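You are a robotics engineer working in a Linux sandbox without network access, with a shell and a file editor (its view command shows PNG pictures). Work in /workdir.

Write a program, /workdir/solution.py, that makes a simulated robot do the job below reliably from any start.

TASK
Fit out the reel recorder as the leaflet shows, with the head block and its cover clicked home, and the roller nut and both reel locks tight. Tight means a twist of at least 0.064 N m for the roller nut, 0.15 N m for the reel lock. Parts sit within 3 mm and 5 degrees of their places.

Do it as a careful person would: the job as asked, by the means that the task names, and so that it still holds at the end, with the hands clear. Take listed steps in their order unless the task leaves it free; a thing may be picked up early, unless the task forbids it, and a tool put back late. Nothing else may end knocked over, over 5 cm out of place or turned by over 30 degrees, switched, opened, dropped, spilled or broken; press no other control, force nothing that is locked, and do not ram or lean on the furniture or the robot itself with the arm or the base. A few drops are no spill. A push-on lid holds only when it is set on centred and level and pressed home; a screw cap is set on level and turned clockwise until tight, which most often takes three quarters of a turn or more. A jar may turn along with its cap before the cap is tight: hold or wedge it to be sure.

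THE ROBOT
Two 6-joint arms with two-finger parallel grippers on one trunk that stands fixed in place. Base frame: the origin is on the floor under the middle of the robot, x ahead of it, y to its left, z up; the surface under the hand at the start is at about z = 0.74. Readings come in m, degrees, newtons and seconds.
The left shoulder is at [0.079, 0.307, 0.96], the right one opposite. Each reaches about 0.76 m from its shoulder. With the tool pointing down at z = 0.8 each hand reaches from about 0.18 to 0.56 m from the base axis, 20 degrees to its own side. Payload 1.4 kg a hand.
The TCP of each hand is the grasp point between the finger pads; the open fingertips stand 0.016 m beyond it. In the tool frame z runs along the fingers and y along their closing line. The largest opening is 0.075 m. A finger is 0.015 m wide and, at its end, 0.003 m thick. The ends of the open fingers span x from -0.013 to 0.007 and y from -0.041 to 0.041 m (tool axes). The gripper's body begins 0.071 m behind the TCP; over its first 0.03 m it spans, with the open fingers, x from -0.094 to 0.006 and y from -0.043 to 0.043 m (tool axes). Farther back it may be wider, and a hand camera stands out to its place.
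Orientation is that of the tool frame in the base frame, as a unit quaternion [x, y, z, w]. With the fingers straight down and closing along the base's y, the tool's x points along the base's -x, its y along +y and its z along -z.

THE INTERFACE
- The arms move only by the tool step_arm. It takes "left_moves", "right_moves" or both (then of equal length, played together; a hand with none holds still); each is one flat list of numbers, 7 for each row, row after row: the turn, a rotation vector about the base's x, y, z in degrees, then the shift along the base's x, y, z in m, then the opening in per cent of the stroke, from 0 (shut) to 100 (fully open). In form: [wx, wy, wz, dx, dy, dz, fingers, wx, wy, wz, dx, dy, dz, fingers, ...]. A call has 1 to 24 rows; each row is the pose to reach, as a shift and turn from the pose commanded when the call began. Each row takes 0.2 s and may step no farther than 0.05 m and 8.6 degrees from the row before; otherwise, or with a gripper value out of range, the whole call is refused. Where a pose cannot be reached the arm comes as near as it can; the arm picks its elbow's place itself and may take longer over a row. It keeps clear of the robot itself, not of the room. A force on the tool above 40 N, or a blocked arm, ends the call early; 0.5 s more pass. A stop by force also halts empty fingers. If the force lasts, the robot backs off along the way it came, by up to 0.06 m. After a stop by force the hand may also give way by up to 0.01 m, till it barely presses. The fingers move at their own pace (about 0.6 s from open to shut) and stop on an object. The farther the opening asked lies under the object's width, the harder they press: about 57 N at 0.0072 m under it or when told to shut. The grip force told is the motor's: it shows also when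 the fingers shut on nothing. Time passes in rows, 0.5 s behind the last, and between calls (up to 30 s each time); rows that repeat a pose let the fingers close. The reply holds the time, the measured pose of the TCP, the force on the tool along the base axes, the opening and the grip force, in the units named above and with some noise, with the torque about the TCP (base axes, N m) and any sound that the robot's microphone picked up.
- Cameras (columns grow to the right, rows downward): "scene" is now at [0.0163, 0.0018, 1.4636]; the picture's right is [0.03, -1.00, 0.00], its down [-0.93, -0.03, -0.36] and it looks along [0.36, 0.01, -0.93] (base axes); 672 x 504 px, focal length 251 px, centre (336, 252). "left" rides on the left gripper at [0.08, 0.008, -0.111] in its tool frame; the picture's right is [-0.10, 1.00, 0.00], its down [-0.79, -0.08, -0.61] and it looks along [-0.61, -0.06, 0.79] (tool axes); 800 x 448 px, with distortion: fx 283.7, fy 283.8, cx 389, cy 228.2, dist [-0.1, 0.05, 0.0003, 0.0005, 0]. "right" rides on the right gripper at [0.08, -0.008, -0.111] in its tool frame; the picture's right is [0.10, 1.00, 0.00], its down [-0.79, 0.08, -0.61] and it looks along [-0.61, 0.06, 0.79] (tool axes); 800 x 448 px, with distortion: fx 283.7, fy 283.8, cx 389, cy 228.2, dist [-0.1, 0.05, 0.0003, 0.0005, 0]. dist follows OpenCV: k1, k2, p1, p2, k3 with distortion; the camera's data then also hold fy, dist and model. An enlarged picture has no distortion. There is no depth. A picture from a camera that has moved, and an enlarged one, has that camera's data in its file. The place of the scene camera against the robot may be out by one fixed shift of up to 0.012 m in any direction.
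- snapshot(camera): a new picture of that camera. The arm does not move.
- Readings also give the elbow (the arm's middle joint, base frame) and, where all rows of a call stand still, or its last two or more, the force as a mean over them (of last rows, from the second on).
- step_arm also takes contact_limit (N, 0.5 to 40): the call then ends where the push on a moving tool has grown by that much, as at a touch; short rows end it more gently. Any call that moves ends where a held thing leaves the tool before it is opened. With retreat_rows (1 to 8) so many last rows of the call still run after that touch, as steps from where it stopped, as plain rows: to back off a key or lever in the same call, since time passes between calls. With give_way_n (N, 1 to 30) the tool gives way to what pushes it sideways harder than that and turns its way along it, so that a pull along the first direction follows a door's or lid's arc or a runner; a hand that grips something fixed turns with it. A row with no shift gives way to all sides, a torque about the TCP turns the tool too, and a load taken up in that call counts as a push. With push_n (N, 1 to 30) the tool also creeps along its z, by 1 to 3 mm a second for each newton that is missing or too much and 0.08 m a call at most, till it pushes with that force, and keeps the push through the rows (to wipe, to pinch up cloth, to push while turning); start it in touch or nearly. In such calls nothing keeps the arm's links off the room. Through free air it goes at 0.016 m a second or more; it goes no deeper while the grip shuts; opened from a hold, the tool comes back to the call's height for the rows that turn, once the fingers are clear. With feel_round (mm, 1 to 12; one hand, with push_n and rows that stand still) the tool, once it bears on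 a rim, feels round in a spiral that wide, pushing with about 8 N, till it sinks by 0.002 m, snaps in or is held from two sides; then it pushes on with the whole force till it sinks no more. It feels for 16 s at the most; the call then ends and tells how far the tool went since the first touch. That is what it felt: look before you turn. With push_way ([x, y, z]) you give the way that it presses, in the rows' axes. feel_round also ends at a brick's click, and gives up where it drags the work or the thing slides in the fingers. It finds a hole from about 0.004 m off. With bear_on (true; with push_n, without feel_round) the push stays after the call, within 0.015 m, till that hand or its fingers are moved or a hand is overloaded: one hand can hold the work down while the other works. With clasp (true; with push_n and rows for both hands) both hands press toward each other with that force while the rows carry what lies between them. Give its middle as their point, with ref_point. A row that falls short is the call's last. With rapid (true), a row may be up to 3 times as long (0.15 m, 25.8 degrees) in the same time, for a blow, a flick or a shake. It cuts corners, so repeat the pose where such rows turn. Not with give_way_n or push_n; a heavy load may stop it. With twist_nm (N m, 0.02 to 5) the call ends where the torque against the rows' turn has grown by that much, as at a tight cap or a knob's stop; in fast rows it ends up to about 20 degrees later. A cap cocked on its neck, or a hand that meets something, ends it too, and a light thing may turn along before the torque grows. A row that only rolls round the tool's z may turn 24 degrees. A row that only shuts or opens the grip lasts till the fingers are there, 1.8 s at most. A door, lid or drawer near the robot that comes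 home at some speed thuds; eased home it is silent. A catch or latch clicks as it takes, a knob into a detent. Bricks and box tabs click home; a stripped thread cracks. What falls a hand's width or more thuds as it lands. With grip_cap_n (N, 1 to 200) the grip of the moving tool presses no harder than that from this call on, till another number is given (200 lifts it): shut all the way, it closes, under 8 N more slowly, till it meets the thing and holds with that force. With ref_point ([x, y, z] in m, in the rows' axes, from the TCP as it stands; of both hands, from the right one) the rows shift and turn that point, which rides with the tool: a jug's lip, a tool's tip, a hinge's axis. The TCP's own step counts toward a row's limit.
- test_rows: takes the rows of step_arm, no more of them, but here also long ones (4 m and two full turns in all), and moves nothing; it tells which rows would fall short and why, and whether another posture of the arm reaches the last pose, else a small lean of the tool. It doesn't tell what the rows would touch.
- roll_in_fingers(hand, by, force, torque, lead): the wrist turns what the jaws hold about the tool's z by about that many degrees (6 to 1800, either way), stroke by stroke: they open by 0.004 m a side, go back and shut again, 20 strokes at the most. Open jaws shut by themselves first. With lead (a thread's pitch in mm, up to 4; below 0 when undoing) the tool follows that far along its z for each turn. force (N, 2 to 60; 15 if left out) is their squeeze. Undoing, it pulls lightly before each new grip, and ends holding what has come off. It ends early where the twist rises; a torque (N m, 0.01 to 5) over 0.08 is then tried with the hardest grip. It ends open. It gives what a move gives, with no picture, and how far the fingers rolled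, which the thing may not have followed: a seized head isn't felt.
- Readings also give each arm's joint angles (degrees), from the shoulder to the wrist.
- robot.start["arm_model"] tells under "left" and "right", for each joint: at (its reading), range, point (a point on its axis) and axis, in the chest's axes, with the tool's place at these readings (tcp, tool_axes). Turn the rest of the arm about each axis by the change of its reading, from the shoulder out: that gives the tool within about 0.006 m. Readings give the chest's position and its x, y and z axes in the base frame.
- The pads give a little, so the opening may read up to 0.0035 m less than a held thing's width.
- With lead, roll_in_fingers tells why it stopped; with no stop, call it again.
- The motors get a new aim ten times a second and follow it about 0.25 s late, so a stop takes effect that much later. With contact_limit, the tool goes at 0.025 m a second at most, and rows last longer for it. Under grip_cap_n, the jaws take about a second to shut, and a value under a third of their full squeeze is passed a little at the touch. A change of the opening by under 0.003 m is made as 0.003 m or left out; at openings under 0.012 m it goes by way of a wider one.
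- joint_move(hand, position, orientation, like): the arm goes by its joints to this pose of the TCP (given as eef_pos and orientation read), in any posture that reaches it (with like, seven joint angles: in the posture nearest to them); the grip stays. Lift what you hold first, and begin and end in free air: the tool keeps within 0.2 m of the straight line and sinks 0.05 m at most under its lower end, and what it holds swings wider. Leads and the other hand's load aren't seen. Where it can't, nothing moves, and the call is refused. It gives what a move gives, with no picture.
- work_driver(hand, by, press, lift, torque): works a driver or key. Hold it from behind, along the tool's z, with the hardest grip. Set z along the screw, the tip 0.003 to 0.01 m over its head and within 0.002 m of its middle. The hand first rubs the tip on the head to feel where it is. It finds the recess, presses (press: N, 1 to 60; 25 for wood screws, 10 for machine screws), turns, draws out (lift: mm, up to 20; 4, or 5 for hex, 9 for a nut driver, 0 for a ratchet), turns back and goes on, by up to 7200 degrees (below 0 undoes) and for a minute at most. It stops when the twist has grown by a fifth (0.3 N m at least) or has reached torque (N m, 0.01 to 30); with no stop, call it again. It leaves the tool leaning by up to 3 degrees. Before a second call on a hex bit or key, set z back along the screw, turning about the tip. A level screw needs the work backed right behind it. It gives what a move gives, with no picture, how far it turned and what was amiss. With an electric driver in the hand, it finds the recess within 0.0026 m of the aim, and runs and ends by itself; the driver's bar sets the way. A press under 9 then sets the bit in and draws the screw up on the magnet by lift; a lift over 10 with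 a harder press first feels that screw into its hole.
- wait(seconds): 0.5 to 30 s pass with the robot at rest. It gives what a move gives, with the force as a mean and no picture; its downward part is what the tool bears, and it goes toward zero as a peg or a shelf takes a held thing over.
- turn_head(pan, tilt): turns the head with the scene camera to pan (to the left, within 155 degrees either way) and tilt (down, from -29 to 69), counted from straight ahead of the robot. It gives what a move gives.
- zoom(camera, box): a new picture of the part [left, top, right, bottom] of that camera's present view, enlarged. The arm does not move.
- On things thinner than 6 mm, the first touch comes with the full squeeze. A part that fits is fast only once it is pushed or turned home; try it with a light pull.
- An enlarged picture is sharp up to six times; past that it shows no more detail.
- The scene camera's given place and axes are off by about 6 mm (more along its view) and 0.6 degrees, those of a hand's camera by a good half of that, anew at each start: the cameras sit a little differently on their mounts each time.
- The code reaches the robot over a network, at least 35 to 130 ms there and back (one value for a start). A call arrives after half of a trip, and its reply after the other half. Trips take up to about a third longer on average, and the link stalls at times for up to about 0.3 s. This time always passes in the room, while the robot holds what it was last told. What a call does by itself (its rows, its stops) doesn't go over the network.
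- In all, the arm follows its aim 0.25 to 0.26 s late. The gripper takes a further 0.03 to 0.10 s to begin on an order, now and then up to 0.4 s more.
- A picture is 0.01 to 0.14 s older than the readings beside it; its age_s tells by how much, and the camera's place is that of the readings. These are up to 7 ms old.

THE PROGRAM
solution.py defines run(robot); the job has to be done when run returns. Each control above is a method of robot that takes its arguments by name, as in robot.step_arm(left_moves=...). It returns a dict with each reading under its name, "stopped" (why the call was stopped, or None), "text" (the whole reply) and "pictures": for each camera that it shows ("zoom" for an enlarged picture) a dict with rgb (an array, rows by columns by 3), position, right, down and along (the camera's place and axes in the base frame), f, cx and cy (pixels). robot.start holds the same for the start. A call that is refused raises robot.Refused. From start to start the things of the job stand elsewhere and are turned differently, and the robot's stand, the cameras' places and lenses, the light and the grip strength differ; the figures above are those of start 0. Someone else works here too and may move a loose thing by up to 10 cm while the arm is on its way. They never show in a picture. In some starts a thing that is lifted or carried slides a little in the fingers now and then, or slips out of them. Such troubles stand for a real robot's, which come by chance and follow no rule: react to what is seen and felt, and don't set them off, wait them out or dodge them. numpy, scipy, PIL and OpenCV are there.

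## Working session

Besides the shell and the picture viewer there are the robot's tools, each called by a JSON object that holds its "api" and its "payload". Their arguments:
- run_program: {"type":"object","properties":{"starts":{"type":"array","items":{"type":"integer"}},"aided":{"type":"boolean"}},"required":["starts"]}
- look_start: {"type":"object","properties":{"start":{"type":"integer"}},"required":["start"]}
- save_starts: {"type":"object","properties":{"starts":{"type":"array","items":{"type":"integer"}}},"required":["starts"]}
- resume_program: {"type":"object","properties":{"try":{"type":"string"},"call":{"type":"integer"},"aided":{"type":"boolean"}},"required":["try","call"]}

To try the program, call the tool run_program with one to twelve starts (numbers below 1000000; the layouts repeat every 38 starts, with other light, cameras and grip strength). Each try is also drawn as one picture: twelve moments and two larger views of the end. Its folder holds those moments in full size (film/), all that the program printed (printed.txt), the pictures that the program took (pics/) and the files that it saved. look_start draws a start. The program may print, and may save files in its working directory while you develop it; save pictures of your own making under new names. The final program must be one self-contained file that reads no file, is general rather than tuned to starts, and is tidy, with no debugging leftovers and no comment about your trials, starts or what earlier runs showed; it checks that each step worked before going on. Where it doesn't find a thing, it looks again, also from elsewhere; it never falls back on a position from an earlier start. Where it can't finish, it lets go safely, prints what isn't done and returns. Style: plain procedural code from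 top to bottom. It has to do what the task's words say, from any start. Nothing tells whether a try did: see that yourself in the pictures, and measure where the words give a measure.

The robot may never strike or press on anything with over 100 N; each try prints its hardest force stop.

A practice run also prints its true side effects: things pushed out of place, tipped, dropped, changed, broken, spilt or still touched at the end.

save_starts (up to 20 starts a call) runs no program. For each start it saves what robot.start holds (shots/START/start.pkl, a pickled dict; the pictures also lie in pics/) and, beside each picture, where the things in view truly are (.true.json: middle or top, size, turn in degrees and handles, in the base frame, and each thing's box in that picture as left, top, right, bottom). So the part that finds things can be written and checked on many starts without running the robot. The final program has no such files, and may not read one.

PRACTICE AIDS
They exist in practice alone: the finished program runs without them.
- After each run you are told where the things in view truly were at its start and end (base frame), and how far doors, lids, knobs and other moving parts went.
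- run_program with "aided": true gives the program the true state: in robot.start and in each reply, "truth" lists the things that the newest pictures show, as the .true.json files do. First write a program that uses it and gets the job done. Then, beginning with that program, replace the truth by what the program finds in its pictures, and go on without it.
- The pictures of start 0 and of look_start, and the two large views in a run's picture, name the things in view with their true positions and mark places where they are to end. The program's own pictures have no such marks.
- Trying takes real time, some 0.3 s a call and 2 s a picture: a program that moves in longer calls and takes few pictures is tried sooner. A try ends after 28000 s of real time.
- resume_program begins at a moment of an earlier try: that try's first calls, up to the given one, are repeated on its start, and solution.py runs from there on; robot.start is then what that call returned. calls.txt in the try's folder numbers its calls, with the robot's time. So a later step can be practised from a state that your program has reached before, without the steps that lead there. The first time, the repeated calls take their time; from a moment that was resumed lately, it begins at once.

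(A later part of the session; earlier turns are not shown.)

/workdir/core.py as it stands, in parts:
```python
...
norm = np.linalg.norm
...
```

```bash
cd /workdir && cat > tmp/chk39b.py <<'EOF'
import math,numpy as np,re
src=open('tmp/chk39.py').read()
T=re.search(r"T='''(.*?)'''",src,re.S).group(1)
S=dict(g=[(-117,-62,822),(117,-62,822)],p=[(61,-74,820)],r=[(-77,43,822)],b=[(77,43,822)],c=[(-28,-66,826)],n=[(61,-74,833)],l=[(-77,43,837),(77,43,837)])
rows={}
for line in T.split('\n'):
    n,rec,ps=line.split('|'); x,y,a=map(float,rec.split()); c,s=math.cos(math.radians(a)),math.sin(math.radians(a))
    out=[]
    for p in ps.split(';'):
        k,*v=p.split(); v=list(map(float,v)); dx,dy=v[0]-x,v[1]-y
        q=np.array([c*dx+s*dy,-s*dx+c*dy,v[2]])*1000
        i=int(np.argmin([np.linalg.norm(q-t) for t in S[k]]))
        rows.setdefault((k,i),[]).append((n,q))
        out.append('%s%d %+.1f %+.1f'%(k,i,*(q-S[k][i])[:2]))
    print(n,' | '.join(out))
print()
for key,v in rows.items():
    Q=np.array([q for _,q in v]); m=Q.mean(0)
    print(key,m.round(1),'sd',Q.std(0).round(2),'max dev',np.linalg.norm(Q-m,axis=1).max().round(1))
EOF
python3 tmp/chk39b.py; ls shots | head; python3 - <<'EOF'
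import json,glob
f=sorted(glob.glob('/workdir/start0/pics/*.json'))
print(f)
for g in sorted(glob.glob('/workdir/shots/*/pics/*scene*.true.json'))[:1]+sorted(glob.glob('/workdir/shots/*/*scene*.true.json'))[:1]:
    print(g); print(open(g).read()[:5000])
EOF
```

```text
200 g0 +1.1 -0.2 | g1 -1.5 +0.9 | p0 -0.7 +0.0 | r0 +0.8 -0.2 | b0 -0.8 -0.6 | c0 -0.5 -0.1 | n0 -1.7 -0.0 | l0 +0.9 -1.2 | l1 -1.8 -0.6
203 g1 -0.8 +0.0 | g0 +1.1 -0.1 | p0 -1.4 +0.0 | r0 +0.5 -1.6 | b0 -1.4 -1.3 | c0 +0.3 -0.0 | n0 -1.4 +0.0 | l1 -0.4 -1.3 | l0 +1.5 -0.6
206 g0 +0.1 -0.1 | g1 -1.1 -1.3 | p0 -2.3 -0.4 | r0 +1.4 -1.2 | b0 -2.2 -2.4 | c0 -0.8 +0.3 | n0 -2.3 -0.4 | l0 +0.4 -1.2 | l1 -1.1 -1.5
209 g0 +1.1 -0.0 | g1 -0.9 +1.0 | p0 -0.7 +0.0 | r0 +0.3 -1.3 | b0 -1.7 -0.7 | c0 +0.1 +0.5 | n0 -0.7 +1.0 | l0 +0.2 -0.3 | l1 -1.7 -0.7
212 g0 +1.1 -0.1 | g1 -0.3 +1.1 | p0 -1.1 +1.0 | r0 +0.6 -1.4 | b0 -1.6 -0.0 | c0 +0.3 -0.4 | n0 +0.2 +0.3 | l1 -0.3 -0.7 | l0 +1.6 -1.1
215 g0 +1.1 -0.0 | g1 -0.9 +1.0 | p0 -0.7 +0.0 | r0 +0.3 -1.3 | b0 -1.7 -0.7 | c0 +0.1 +0.5 | n0 -0.7 +0.0 | l0 +0.3 -1.3 | l1 -1.7 -0.7
218 g0 +1.9 -0.0 | g1 -1.0 +1.0 | p0 -0.3 +0.9 | r0 +0.7 -1.7 | b0 -1.3 -1.3 | c0 +0.8 -0.5 | n0 -0.3 -0.1 | l0 +0.7 -1.7 | l1 -1.2 -0.3
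221 g0 +0.8 +0.0 | g1 -1.1 -0.1 | p0 -1.6 -0.1 | r0 +0.4 -1.3 | b0 -2.5 -1.6 | c0 -0.3 -0.1 | n0 -1.6 -0.1 | l0 +0.4 -1.3 | l1 -1.5 -0.6
224 g0 +0.6 +0.0 | g1 -1.1 -0.2 | p0 -1.7 +0.8 | r0 +1.1 -1.0 | b0 -1.7 -0.9 | c0 -0.5 +0.4 | n0 -1.7 +0.8 | l0 +1.1 +0.0 | l1 -1.7 -0.9
227 g1 -1.4 -0.1 | g0 +1.1 -0.2 | p0 -1.7 -0.0 | r0 +1.9 -1.1 | b0 -0.7 -1.6 | c0 +0.5 -0.1 | n0 -0.7 +0.0 | l0 +0.9 -1.2 | l1 -0.8 -0.6
233 g0 +0.0 +0.8 | g1 -1.6 -0.0 | p0 -2.0 -0.0 | r0 +0.7 -0.9 | b0 -2.1 -1.0 | c0 -0.6 +0.4 | n0 -1.0 +0.0 | l0 +0.6 +0.1 | l1 -1.1 -1.0

('g', 0) [-116.1  -62.   822. ] sd [0.49 0.26 0.  ] max dev 1.2
('g', 1) [115.9 -61.7 822. ] sd [0.34 0.74 0.  ] max dev 1.6
('p', 0) [ 59.7 -73.8 820. ] sd [0.61 0.45 0.  ] max dev 1.2
('r', 0) [-76.2  41.8 822. ] sd [0.47 0.38 0.  ] max dev 1.1
('b', 0) [ 75.4  41.9 822. ] sd [0.53 0.61 0.  ] max dev 1.4
('c', 0) [-28.  -65.9 826. ] sd [0.5  0.35 0.  ] max dev 1.1
('n', 0) [ 59.9 -73.8 833. ] sd [0.68 0.4  0.  ] max dev 1.3
('l', 0) [-76.2  42.1 837. ] sd [0.45 0.56 0.  ] max dev 1.0
('l', 1) [ 75.8  42.2 837. ] sd [0.5  0.32 0.  ] max dev 0.9
0
1
10
11
12
13
14
15
16
17
['/workdir/start0/pics/000_left.json', '/workdir/start0/pics/000_right.json', '/workdir/start0/pics/000_scene.json']
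/workdir/shots/0/pics/000_scene.true.json
{"time_s": 0.0, "things": [{"name": "reel recorder", "centre": [0.416, 0.049, 0.79], "size": [0.306, 0.224, 0.101], "yaw": -8.0, "tilt": 0, "foot_top_z": [0.74, 0.841], "box": [273, 158, 365, 263]}, {"name": "guide roller", "centre": [0.553, 0.243, 0.748], "size": [0.023, 0.022, 0.016], "yaw": -3.0, "tilt": 0, "foot_top_z": [0.74, 0.756], "box": [264, 173, 272, 181]}, {"name": "guide roller", "centre": [0.387, -0.423, 0.748], "size": [0.023, 0.022, 0.016], "yaw": -52.0, "tilt": 0, "foot_top_z": [0.74, 0.756], "box": [466, 221, 476, 230]}, {"name": "rubber pinch roller", "centre": [0.453, 0.251, 0.746], "size": [0.029, 0.028, 0.012], "yaw": 64.0, "tilt": 0, "foot_top_z": [0.74, 0.752], "box": [257, 198, 267, 207]}, {"name": "red tape reel", "centre": [0.393, -0.19, 0.746], "size": [0.127, 0.127, 0.012], "yaw": -130.0, "tilt": 0, "foot_top_z": [0.74, 0.752], "box": [377, 204, 418, 241]}, {"name": "empty blue reel", "centre": [0.629, 0.41, 0.746], "size": [0.127, 0.127, 0.012], "yaw": -160.0, "tilt": 0, "foot_top_z": [0.74, 0.752], "box": [205, 143, 242, 174]}, {"name": "head block", "centre": [0.484, 0.422, 0.749], "size": [0.06, 0.026, 0.019], "yaw": 107.0, "tilt": 0, "foot_top_z": [0.74, 0.759], "box": [201, 187, 222, 199]}, {"name": "head cover", "centre": [0.451, -0.344, 0.756], "size": [0.079, 0.041, 0.032], "yaw": -54.0, "tilt": 0, "foot_top_z": [0.74, 0.772], "box": [431, 193, 459, 219]}, {"name": "roller nut", "centre": [0.473, -0.45, 0.747], "size": [0.021, 0.02, 0.014], "yaw": 74.0, "tilt": 0, "foot_top_z": [0.74, 0.754]}, {"name": "reel lock", "centre": [0.315, 0.295, 0.749], "size": [0.03, 0.029, 0.018], "yaw": 107.0, "tilt": 0, "foot_top_z": [0.74, 0.758], "box": [236, 234, 248, 245]}, {"name": "reel lock", "centre": [0.534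, -0.177, 0.749], "size": [0.03, 0.029, 0.018], "yaw": -104.0, "tilt": 0, "foot_top_z": [0.74, 0.758], "box": [386, 179, 396, 189]}]}
```

{"api": "look_start", "payload": {"start": 206}}

```text
clock: 0.0
left_eef_pos: [0.2899, 0.4225, 0.9855]
left_orientation: [-0.004, 1.0, 0.003, -0.005]
left_ft_force: [-0.5, -0.2, 0.0]
left_ft_torque: [0.0, 0.01, 0.0]
left_opening: 0.075
left_grip_force: 0.1
left_joint angles: [-23.9, 6.4, 0.0, 96.7, 77.2, 90.5, -23.5]
left_elbow: [0.105, 0.3199, 1.2222]
right_eef_pos: [0.349, -0.2647, 0.9884]
right_orientation: [-0.002, 1.0, -0.006, 0.003]
right_ft_force: [0.2, -0.2, 0.5]
right_ft_torque: [0.03, -0.04, 0.0]
right_opening: 0.075
right_grip_force: 0.0
right_joint angles: [6.4, 13.6, 0.0, 87.3, 78.8, 90.7, 6.2]
right_elbow: [0.142, -0.2911, 1.217]
chest position: [-0.0, -0.0001, 0.9602]
chest axes: [[1.0, -0.0004, 0.0], [0.0004, 1.0, 0.0], [0.0, 0.0, 1.0]]
head pan, tilt: [-8.3, 57.6]
pictures: runs/040_start206/pics/000_scene.png, runs/040_start206/pics/000_right.png, runs/040_start206/pics/000_left.png
```

```bash
cd /workdir; grep -n "stopped" solution.py; grep -n "^def " solution.py | tr '\n' ';' | cut -c1-6000
```

```text
571:        if reply["stopped"] or "out of reach" in reply["text"]:
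1109:    """Takes the hand to a pose; where it is stopped, it draws off and tries once more, unless it has lost its part."""
1743:    stalled = "torque" in (job.reply["stopped"] or "")
34:def frame(rotation=None, place=None):;43:def shift(x, y, z):;47:def turn(axis, angle):;51:def apply(pose, points):;55:def from_twist(twist):;59:def to_twist(pose):;63:def gap(start, end):;69:def moved(pose, step):;73:def heading(pose):;77:def wrap(angle, period=2 * math.pi):;81:def upright(x, y, z, yaw=0.0):;90:def circle(x, y, radius, z, count=36, first=0.0, last=360.0):;95:def rectangle(x, y, half_x, half_y, z):;99:def solid(corners, dark=0):;105:def loop(points, dark=0, closed=True, lip=0.0):;110:def drum(x, y, profile, dark=0, count=36):;114:def slab(x, y, half_x, half_y, bottom, top, dark=0, bevel=0.0):;119:def placed(shape, pose, hidden=False):;130:def post(x, y, radius, bottom, top):;153:def reel_shape():;163:def kind(shape, size, period, grips, low, colour, ring):;205:def finger_piece(side, opening, levels, spare, dark):;211:def finger_shape(opening):;215:def hand_shape(opening):;233:def prepare(picture):;244:def pixels(view, points):;257:def colours_at(image, spots):;262:def covered(points, eye, shape):;279:def silhouette(points):;287:def outline(view, shape, pose, blockers=(), spacing=4.0):;324:def edge_strength(inner, outer, dark):;333:def find_edges(view, edge, reach):;351:def refine(views, shape, pose, spread, blockers=(), reaches=(6, 4, 2.5, 1.5, 1.0), prior=None):;391:def scan(view, shape, pose, reach, step, yaws=(0.0,), blockers=(), keep=3):;419:def axis_turns(axis, angles):;428:def joint_frames(arm, angles):;439:def forward(arm, angles):;443:def inverse(arm, poses, least_bend=0.0):;459:def read_pose(reply, hand):;463:def make_arm(start, hand):;484:def tool_pose(arm, angles=None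):;489:def angles_for(arm, poses):;493:def within_reach(arm, poses, least_bend):;499:def jacobian(arm, angles, point):;507:def update_angles(arm, angles, pose, doubt):;515:def held_pose(arm):;519:def has_part(arm):;527:def lead_for(angles, sense):;532:def listen(job, reply):;540:def take_readings(job, reply):;549:def rest(job, seconds=0.5):;553:def row_lengths(arm, path, stride, sweep):;559:def send(job, arm, aims, **options):;578:def take_bearings(job, arm):;592:def bearing(arm, angles, force):;597:def follow(job, arm, path, stride=0.035, hold=1, down=0.0, **options):;616:def straight(job, arm, goal, stride=0.02, **options):;625:def nudge(job, arm, miss, weights, point):;638:def settle(job, arm, goal, riding, allowed, slant=(0, 0), tries=8):;657:def press(job, arm, angles, force):;664:def grip(job, arm, opening, **options):;672:def look(job, arm):;680:def enlarge(job, camera, view, points, most=5.0):;692:def box_corners(kind, spare=0.0):;697:def fit_mount(arm, view):;708:def plain_shape(kind):;713:def deck_shape(job, but=None):;718:def sight_deck(job, view, reach=0.0, blockers=(), last_seen=None):;737:def calibrate(job, arm, view, fit):;759:def likeness(colours, table, colour):;766:def top_colour(view, kind, pose):;771:def fit_part(view, kind, guess, spread, blockers, reach, yaws=(0.0,)):;785:def box_points(low, high, spacing):;797:def finger_points(opening):;807:def obstacle(pose, half_x, half_y, height, rounded=False):;811:def recorder_box(job):;815:def obstacles(job, but=None):;830:def clearance(points, things):;846:def carried(poses, points):;850:def joint_room(arm, angles):;856:def own_room(arm, angles, opening):;867:def avoid(job, arm, tool):;872:def pose_costs(job, arm, poses, opening, things, rise):;896:def hold_pose(kind, heading_angle, pitch, skew, opening):;904:def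 holds_of(kind, skews=(0,)):;916:def look_alikes(pose, period):;920:def hold_costs(job, part, holds, poses, rise):;926:def seat_options(job, part):;933:def part_room(job, part, places, turned=False):;942:def free_spots(job, part, spacing, turned):;950:def hook_places(part, way, gaps):;960:def drag_tools(arm, part, stop, styles):;982:def plan_drag(job, part, holds, seating, best):;1002:def seat_cost(hold):;1007:def plan_relay(job, part, holds, seating, best):;1029:def plan_move(job, part):;1045:def plan_press(job, part):;1057:def plan_strokes(job, part):;1077:def way_up(arm, pose, height, inward):;1086:def find_way(job, arm, goal):;1108:def travel(job, arm, goal):;1123:def park(job, arm):;1130:def make_room(job, arm):;1138:def recorder_body(job):;1142:def furniture(job):;1149:def top_view(job, views, cell=0.002):;1164:def at_height(top, points, height):;1170:def patches(top, colour, radius, height, count, weight=1.0):;1179:def sharpest(views, place):;1185:def find_recorder(job, view):;1203:def find_leaflet(job, view):;1214:def find_parts(job, top, kind, blockers, on_deck):;1235:def assign(job, top, parts, blockers=(), on_deck=False):;1248:def scene_view(job):;1257:def aim_head(job, pan, tilt):;1261:def survey_furniture(job):;1277:def survey_parts(job, parts):;1283:def loose_parts(job):;1287:def lookout(job, arm, bearing_angle, distance, height, roll=0.0, pitch=0.0):;1295:def find_again(job, part):;1309:def calibrate_arms(job):;1329:def follow_recorder(job):;1337:def inspect_deck(job):;1351:def held_blockers(arm):;1355:def see_lying(job, arm, part, reach):;1380:def see_held(job, arm, view):;1396:def take_hold(job, arm, pose, hold, force):;1409:def let_go(job, arm, rise=0.035):;1417:def look_closer(job, arm, part, tool, reach):;1427:def pick_up(job, part, plan):;1459:def drag(job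, part, plan):;1490:def set_down(job, arm, spot):;1503:def put_back(job, arm):;1515:def press_home(job, arm, part, seat, least=14):;1535:def see_seat(job, arm, view, seat, reach=0.0):;1545:def over_seat(part, seat, height):;1550:def choose_seat(job, arm, part):;1562:def bring_over_seat(job, arm, part):;1580:def dip(job, arm, seat, spot, allowed):;1594:def see_contact(job, arm, seat):;1606:def lift_off(job, arm, seat, height):;1611:def likeliest_spot(seat, ray):;1623:def find_pin(job, arm, part, seat):;1653:def put_on(job, arm, part):;1678:def see_fitted(job, arm, part):;1699:def check_fitted(job, arm, part):;1713:def press_again(job, part, plan):;1730:def swing(job, arm, axis, tool, first, last, drop=0.0, **options):;1737:def stroke(job, arm, part, pla
```

View /workdir/runs/039_start206/film.png

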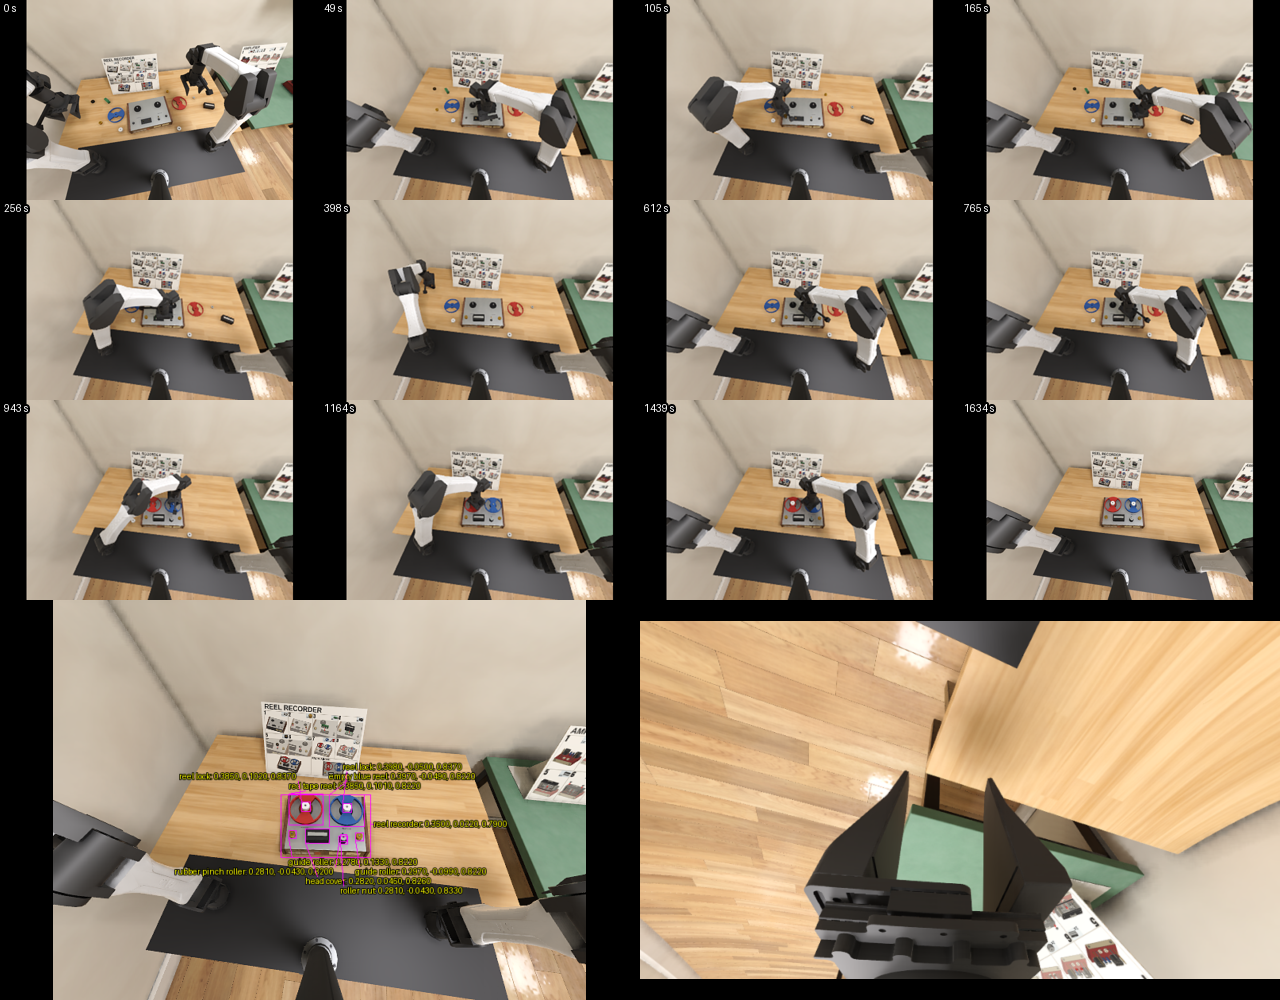

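View /workdir/runs/040_start206/pics/000_scene.png

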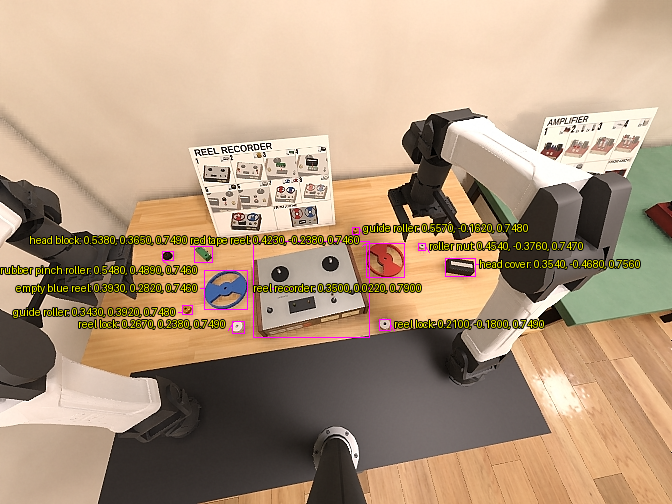

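```bash
cd /workdir && sed -n 525,690p solution.py
```

```text
# Each joint trails its aim by its friction, so every aim is set that much ahead.

def lead_for(angles, sense):
    friction = np.array([0.3, 0.85 + 0.75 * abs(math.sin(angles[1])), 0.75, 0.6, 0.6, 0.55])
    return (sense * friction - [0, 0.15, 0.15, 0, 0, 0]) * DEG


def listen(job, reply):
    """Keeps track of the catch last heard: it snaps as it takes, and pops if it is pulled out."""
    sounds = re.findall("snap|click|pop", " ".join(re.findall("heard:.*", reply["text"])))
    if sounds:
        job.clicked = sounds[-1] != "pop"
    return reply


def take_readings(job, reply):
    job.reply = listen(job, reply)
    for arm in job.arms:
        angles = arm.zero + arm.scale * np.delete(reply[f"{arm.hand}_joint angles"], 2)
        update_angles(arm, angles, read_pose(reply, arm.hand), 0.06 * DEG)
        arm.opening = reply[f"{arm.hand}_opening"]
    return reply


def rest(job, seconds=0.5):
    return take_readings(job, job.robot.wait(seconds=seconds))


def row_lengths(arm, path, stride, sweep):
    poses = forward(arm, path)
    steps = np.array([gap(before, after) for before, after in zip(poses, poses[1:])])
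    return np.maximum(norm(steps[:, :3], axis=1) / stride, norm(steps[:, 3:], axis=1) / sweep)


def send(job, arm, aims, **options):
    """Plays joint aims as rows, and tells whether they ran to their end."""
    aims = np.vstack([arm.aim, np.clip(aims, arm.limits[0] + 0.5 * DEG, arm.limits[1] - 0.5 * DEG)])
    while (lengths := row_lengths(arm, aims, 0.047, 8.2 * DEG)).max() > 1:
        long = np.flatnonzero(lengths > 1)
        aims = np.insert(aims, long + 1, (aims[long] + aims[long + 1]) / 2, 0)
    for batch in np.array_split(aims[1:], math.ceil((len(aims) - 1) / 24)):
        origin = forward(arm, arm.aim)
        steps = [gap(origin, pose) for pose in forward(arm, batch)]
        rows = [float(value) for step in steps for value in (*step[3:] / DEG, *step[:3], arm.fingers)]
        reply = take_readings(job, job.robot.step_arm(**{f"{arm.hand}_moves": rows}, **options))
        arm.aim = batch[-1]
        if reply["stopped"] or "out of reach" in reply["text"]:
            for each in job.arms:
                each.aim, each.adrift = each.angles.copy(), True
            return False
    return True


def take_bearings(job, arm):
    """After a call has ended early the commanded pose is unknown: sets it anew, in free air."""
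    if not arm.adrift:
        return
    pose = forward(arm, arm.angles)
    try:
        reply = job.robot.joint_move(hand=arm.hand, position=pose[:3, 3].tolist(), like=list(job.reply[f"{arm.hand}_joint angles"]),
                                     orientation=Rotation.from_matrix(pose[:3, :3]).as_quat().tolist())
    except job.robot.Refused:
        return
    arm.aim, arm.adrift = arm.angles.copy(), False
    take_readings(job, reply)


def bearing(arm, angles, force):
    """How far the joints' springs must be wound for the finger tips to exert a force."""
    return jacobian(arm, angles, apply(tool_pose(arm, angles), [0, 0, 0.012]))[:3].T @ force / JOINT_STIFFNESS


def follow(job, arm, path, stride=0.035, hold=1, down=0.0, **options):
    """Leads the arm through a list of joint angles and eases it in at the end, bearing down so hard."""
    path = np.vstack([arm.angles, path])
    path = np.vstack([path[:1]] + [np.linspace(before, after, 5)[1:] for before, after in zip(path, path[1:])])
    marks = np.r_[0, np.cumsum(row_lengths(arm, path, stride, min(7 * DEG, stride * 4)) + 1e-9)]
    count = math.ceil(marks[-1])
    stops = marks[-1] / count * np.r_[0.4, np.arange(1, count), count - 0.3, count]
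    goals = np.array([np.interp(stops, marks, column) for column in path.T]).T
    anchor, sense, aims = path[0], np.zeros(6), []
    for goal in goals:
        moving = np.abs(goal - anchor) > 0.02 * DEG
        sense, anchor = np.where(moving, np.sign(goal - anchor), sense), np.where(moving, goal, anchor)
        aims.append(goal + lead_for(goal, sense) + arm.stuck * (arm.stuck * sense > 0) + bearing(arm, goal, [0, 0, -down]))
    done = send(job, arm, aims + aims[-1:] * hold, **options)
    stayed = np.abs(arm.angles - path[0]) < 0.06 * DEG
    arm.stuck = stayed * sense * np.minimum(np.maximum(arm.stuck * sense, 0) + 0.15 * DEG, 0.6 * DEG)
    return done


def straight(job, arm, goal, stride=0.02, **options):
    """Moves the tool along a straight line."""
    here = tool_pose(arm)
    step = gap(here, goal)
    count = math.ceil(norm(step[:3]) / 0.01 + norm(step[3:]) / 0.1) + 1
    poses = np.array([moved(here, step * part) for part in np.linspace(0, 1, count + 1)[1:]])
    return follow(job, arm, within_reach(arm, poses, LEAST_BEND / 2), stride, **options)


def nudge(job, arm, miss, weights, point):
    """Takes out a miss (shift of a point, turn) with the joints that can do it most exactly."""
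    slopes, miss = weights @ jacobian(arm, arm.angles, point), weights @ miss
    best = None
    for joints in itertools.product((False, True), repeat=6):
        used = slopes * joints
        change = np.linalg.solve(used.T @ used + np.eye(6) / (8 * DEG) ** 2, used.T @ miss)
        cost = ((used @ change - miss) ** 2).sum() + ((used * JOINT_SCATTER) ** 2).sum()
        if any(joints) and (best is None or cost < best[0]):
            best = cost, change
    follow(job, arm, [arm.angles + best[1]], 0.01, hold=2)


def settle(job, arm, goal, riding, allowed, slant=(0, 0), tries=8):
    """Brings a frame that rides with the tool to a goal.

    Allowed are the misses across, in height, in tilt and in heading; with a slant, a miss
    across counts from the line that rises at that slant from the goal.
    """
    weights = np.diag(1 / np.array(allowed)[[0, 0, 1, 2, 2, 3]])
    weights[:2, 2] = -np.array(slant) / allowed[0]
    for attempt in range(tries + 1):
        here = tool_pose(arm) @ riding
        miss = gap(here, goal)
        sizes = weights @ miss
        if max(norm(sizes[:2]), abs(sizes[2]), norm(sizes[3:5]), abs(sizes[5])) < 1 + attempt / 16:
            return attempt
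        if attempt < tries:
            nudge(job, arm, miss, weights, here[:3, 3])
    return tries + 1


def press(job, arm, angles, force):
    """Bears down with about this force where the arm has these angles; the joints' springs give the force."""
    wound = bearing(arm, angles, [0, 0, -force])
    aim = angles + wound + lead_for(angles, np.clip(wound * JOINT_STIFFNESS / 0.3, -1, 1)) * (force > 0)
    return send(job, arm, list(np.linspace(arm.aim, aim, 4)[1:]) + [aim] * 2)


def grip(job, arm, opening, **options):
    """Sets the fingers and waits for them, while the arm pushes no way."""
    arm.fingers = float(np.clip(100 * opening / STROKE, 0, 100))
    send(job, arm, [arm.angles] * (3 if opening else 6), **options)


# ---------------------------------------------------------------- looking with the hands' cameras

def look(job, arm):
    """A picture from a hand's camera, placed by the present calibration."""
    view = prepare(listen(job, job.robot.snapshot(camera=arm.hand))["pictures"][arm.hand])
    view.pose = tool_pose(arm) @ arm.mount
    view.hand = placed(hand_shape(arm.opening), inv(arm.mount))
    return view


def enlarge(job, camera, view, points, most=5.0):
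    """An enlarged picture of what lies round these points (base frame)."""
    spots = pixels(view, apply(inv(view.pose), points))
    scale = np.clip(1 / (np.ptp(spots, axis=0) / view.size).max(), 1, most)
    half = view.size / scale / 2
    middle = np.clip((spots.min(0) + spots.max(0)) / 2, half, view.size - half)
    box = [int(value) for value in (*middle - half, *middle + half)]
    close = prepare(listen(job, job.robot.zoom(camera=camera, box=box))["pictures"]["zoom"])
    close.pose = view.pose
    return close
```

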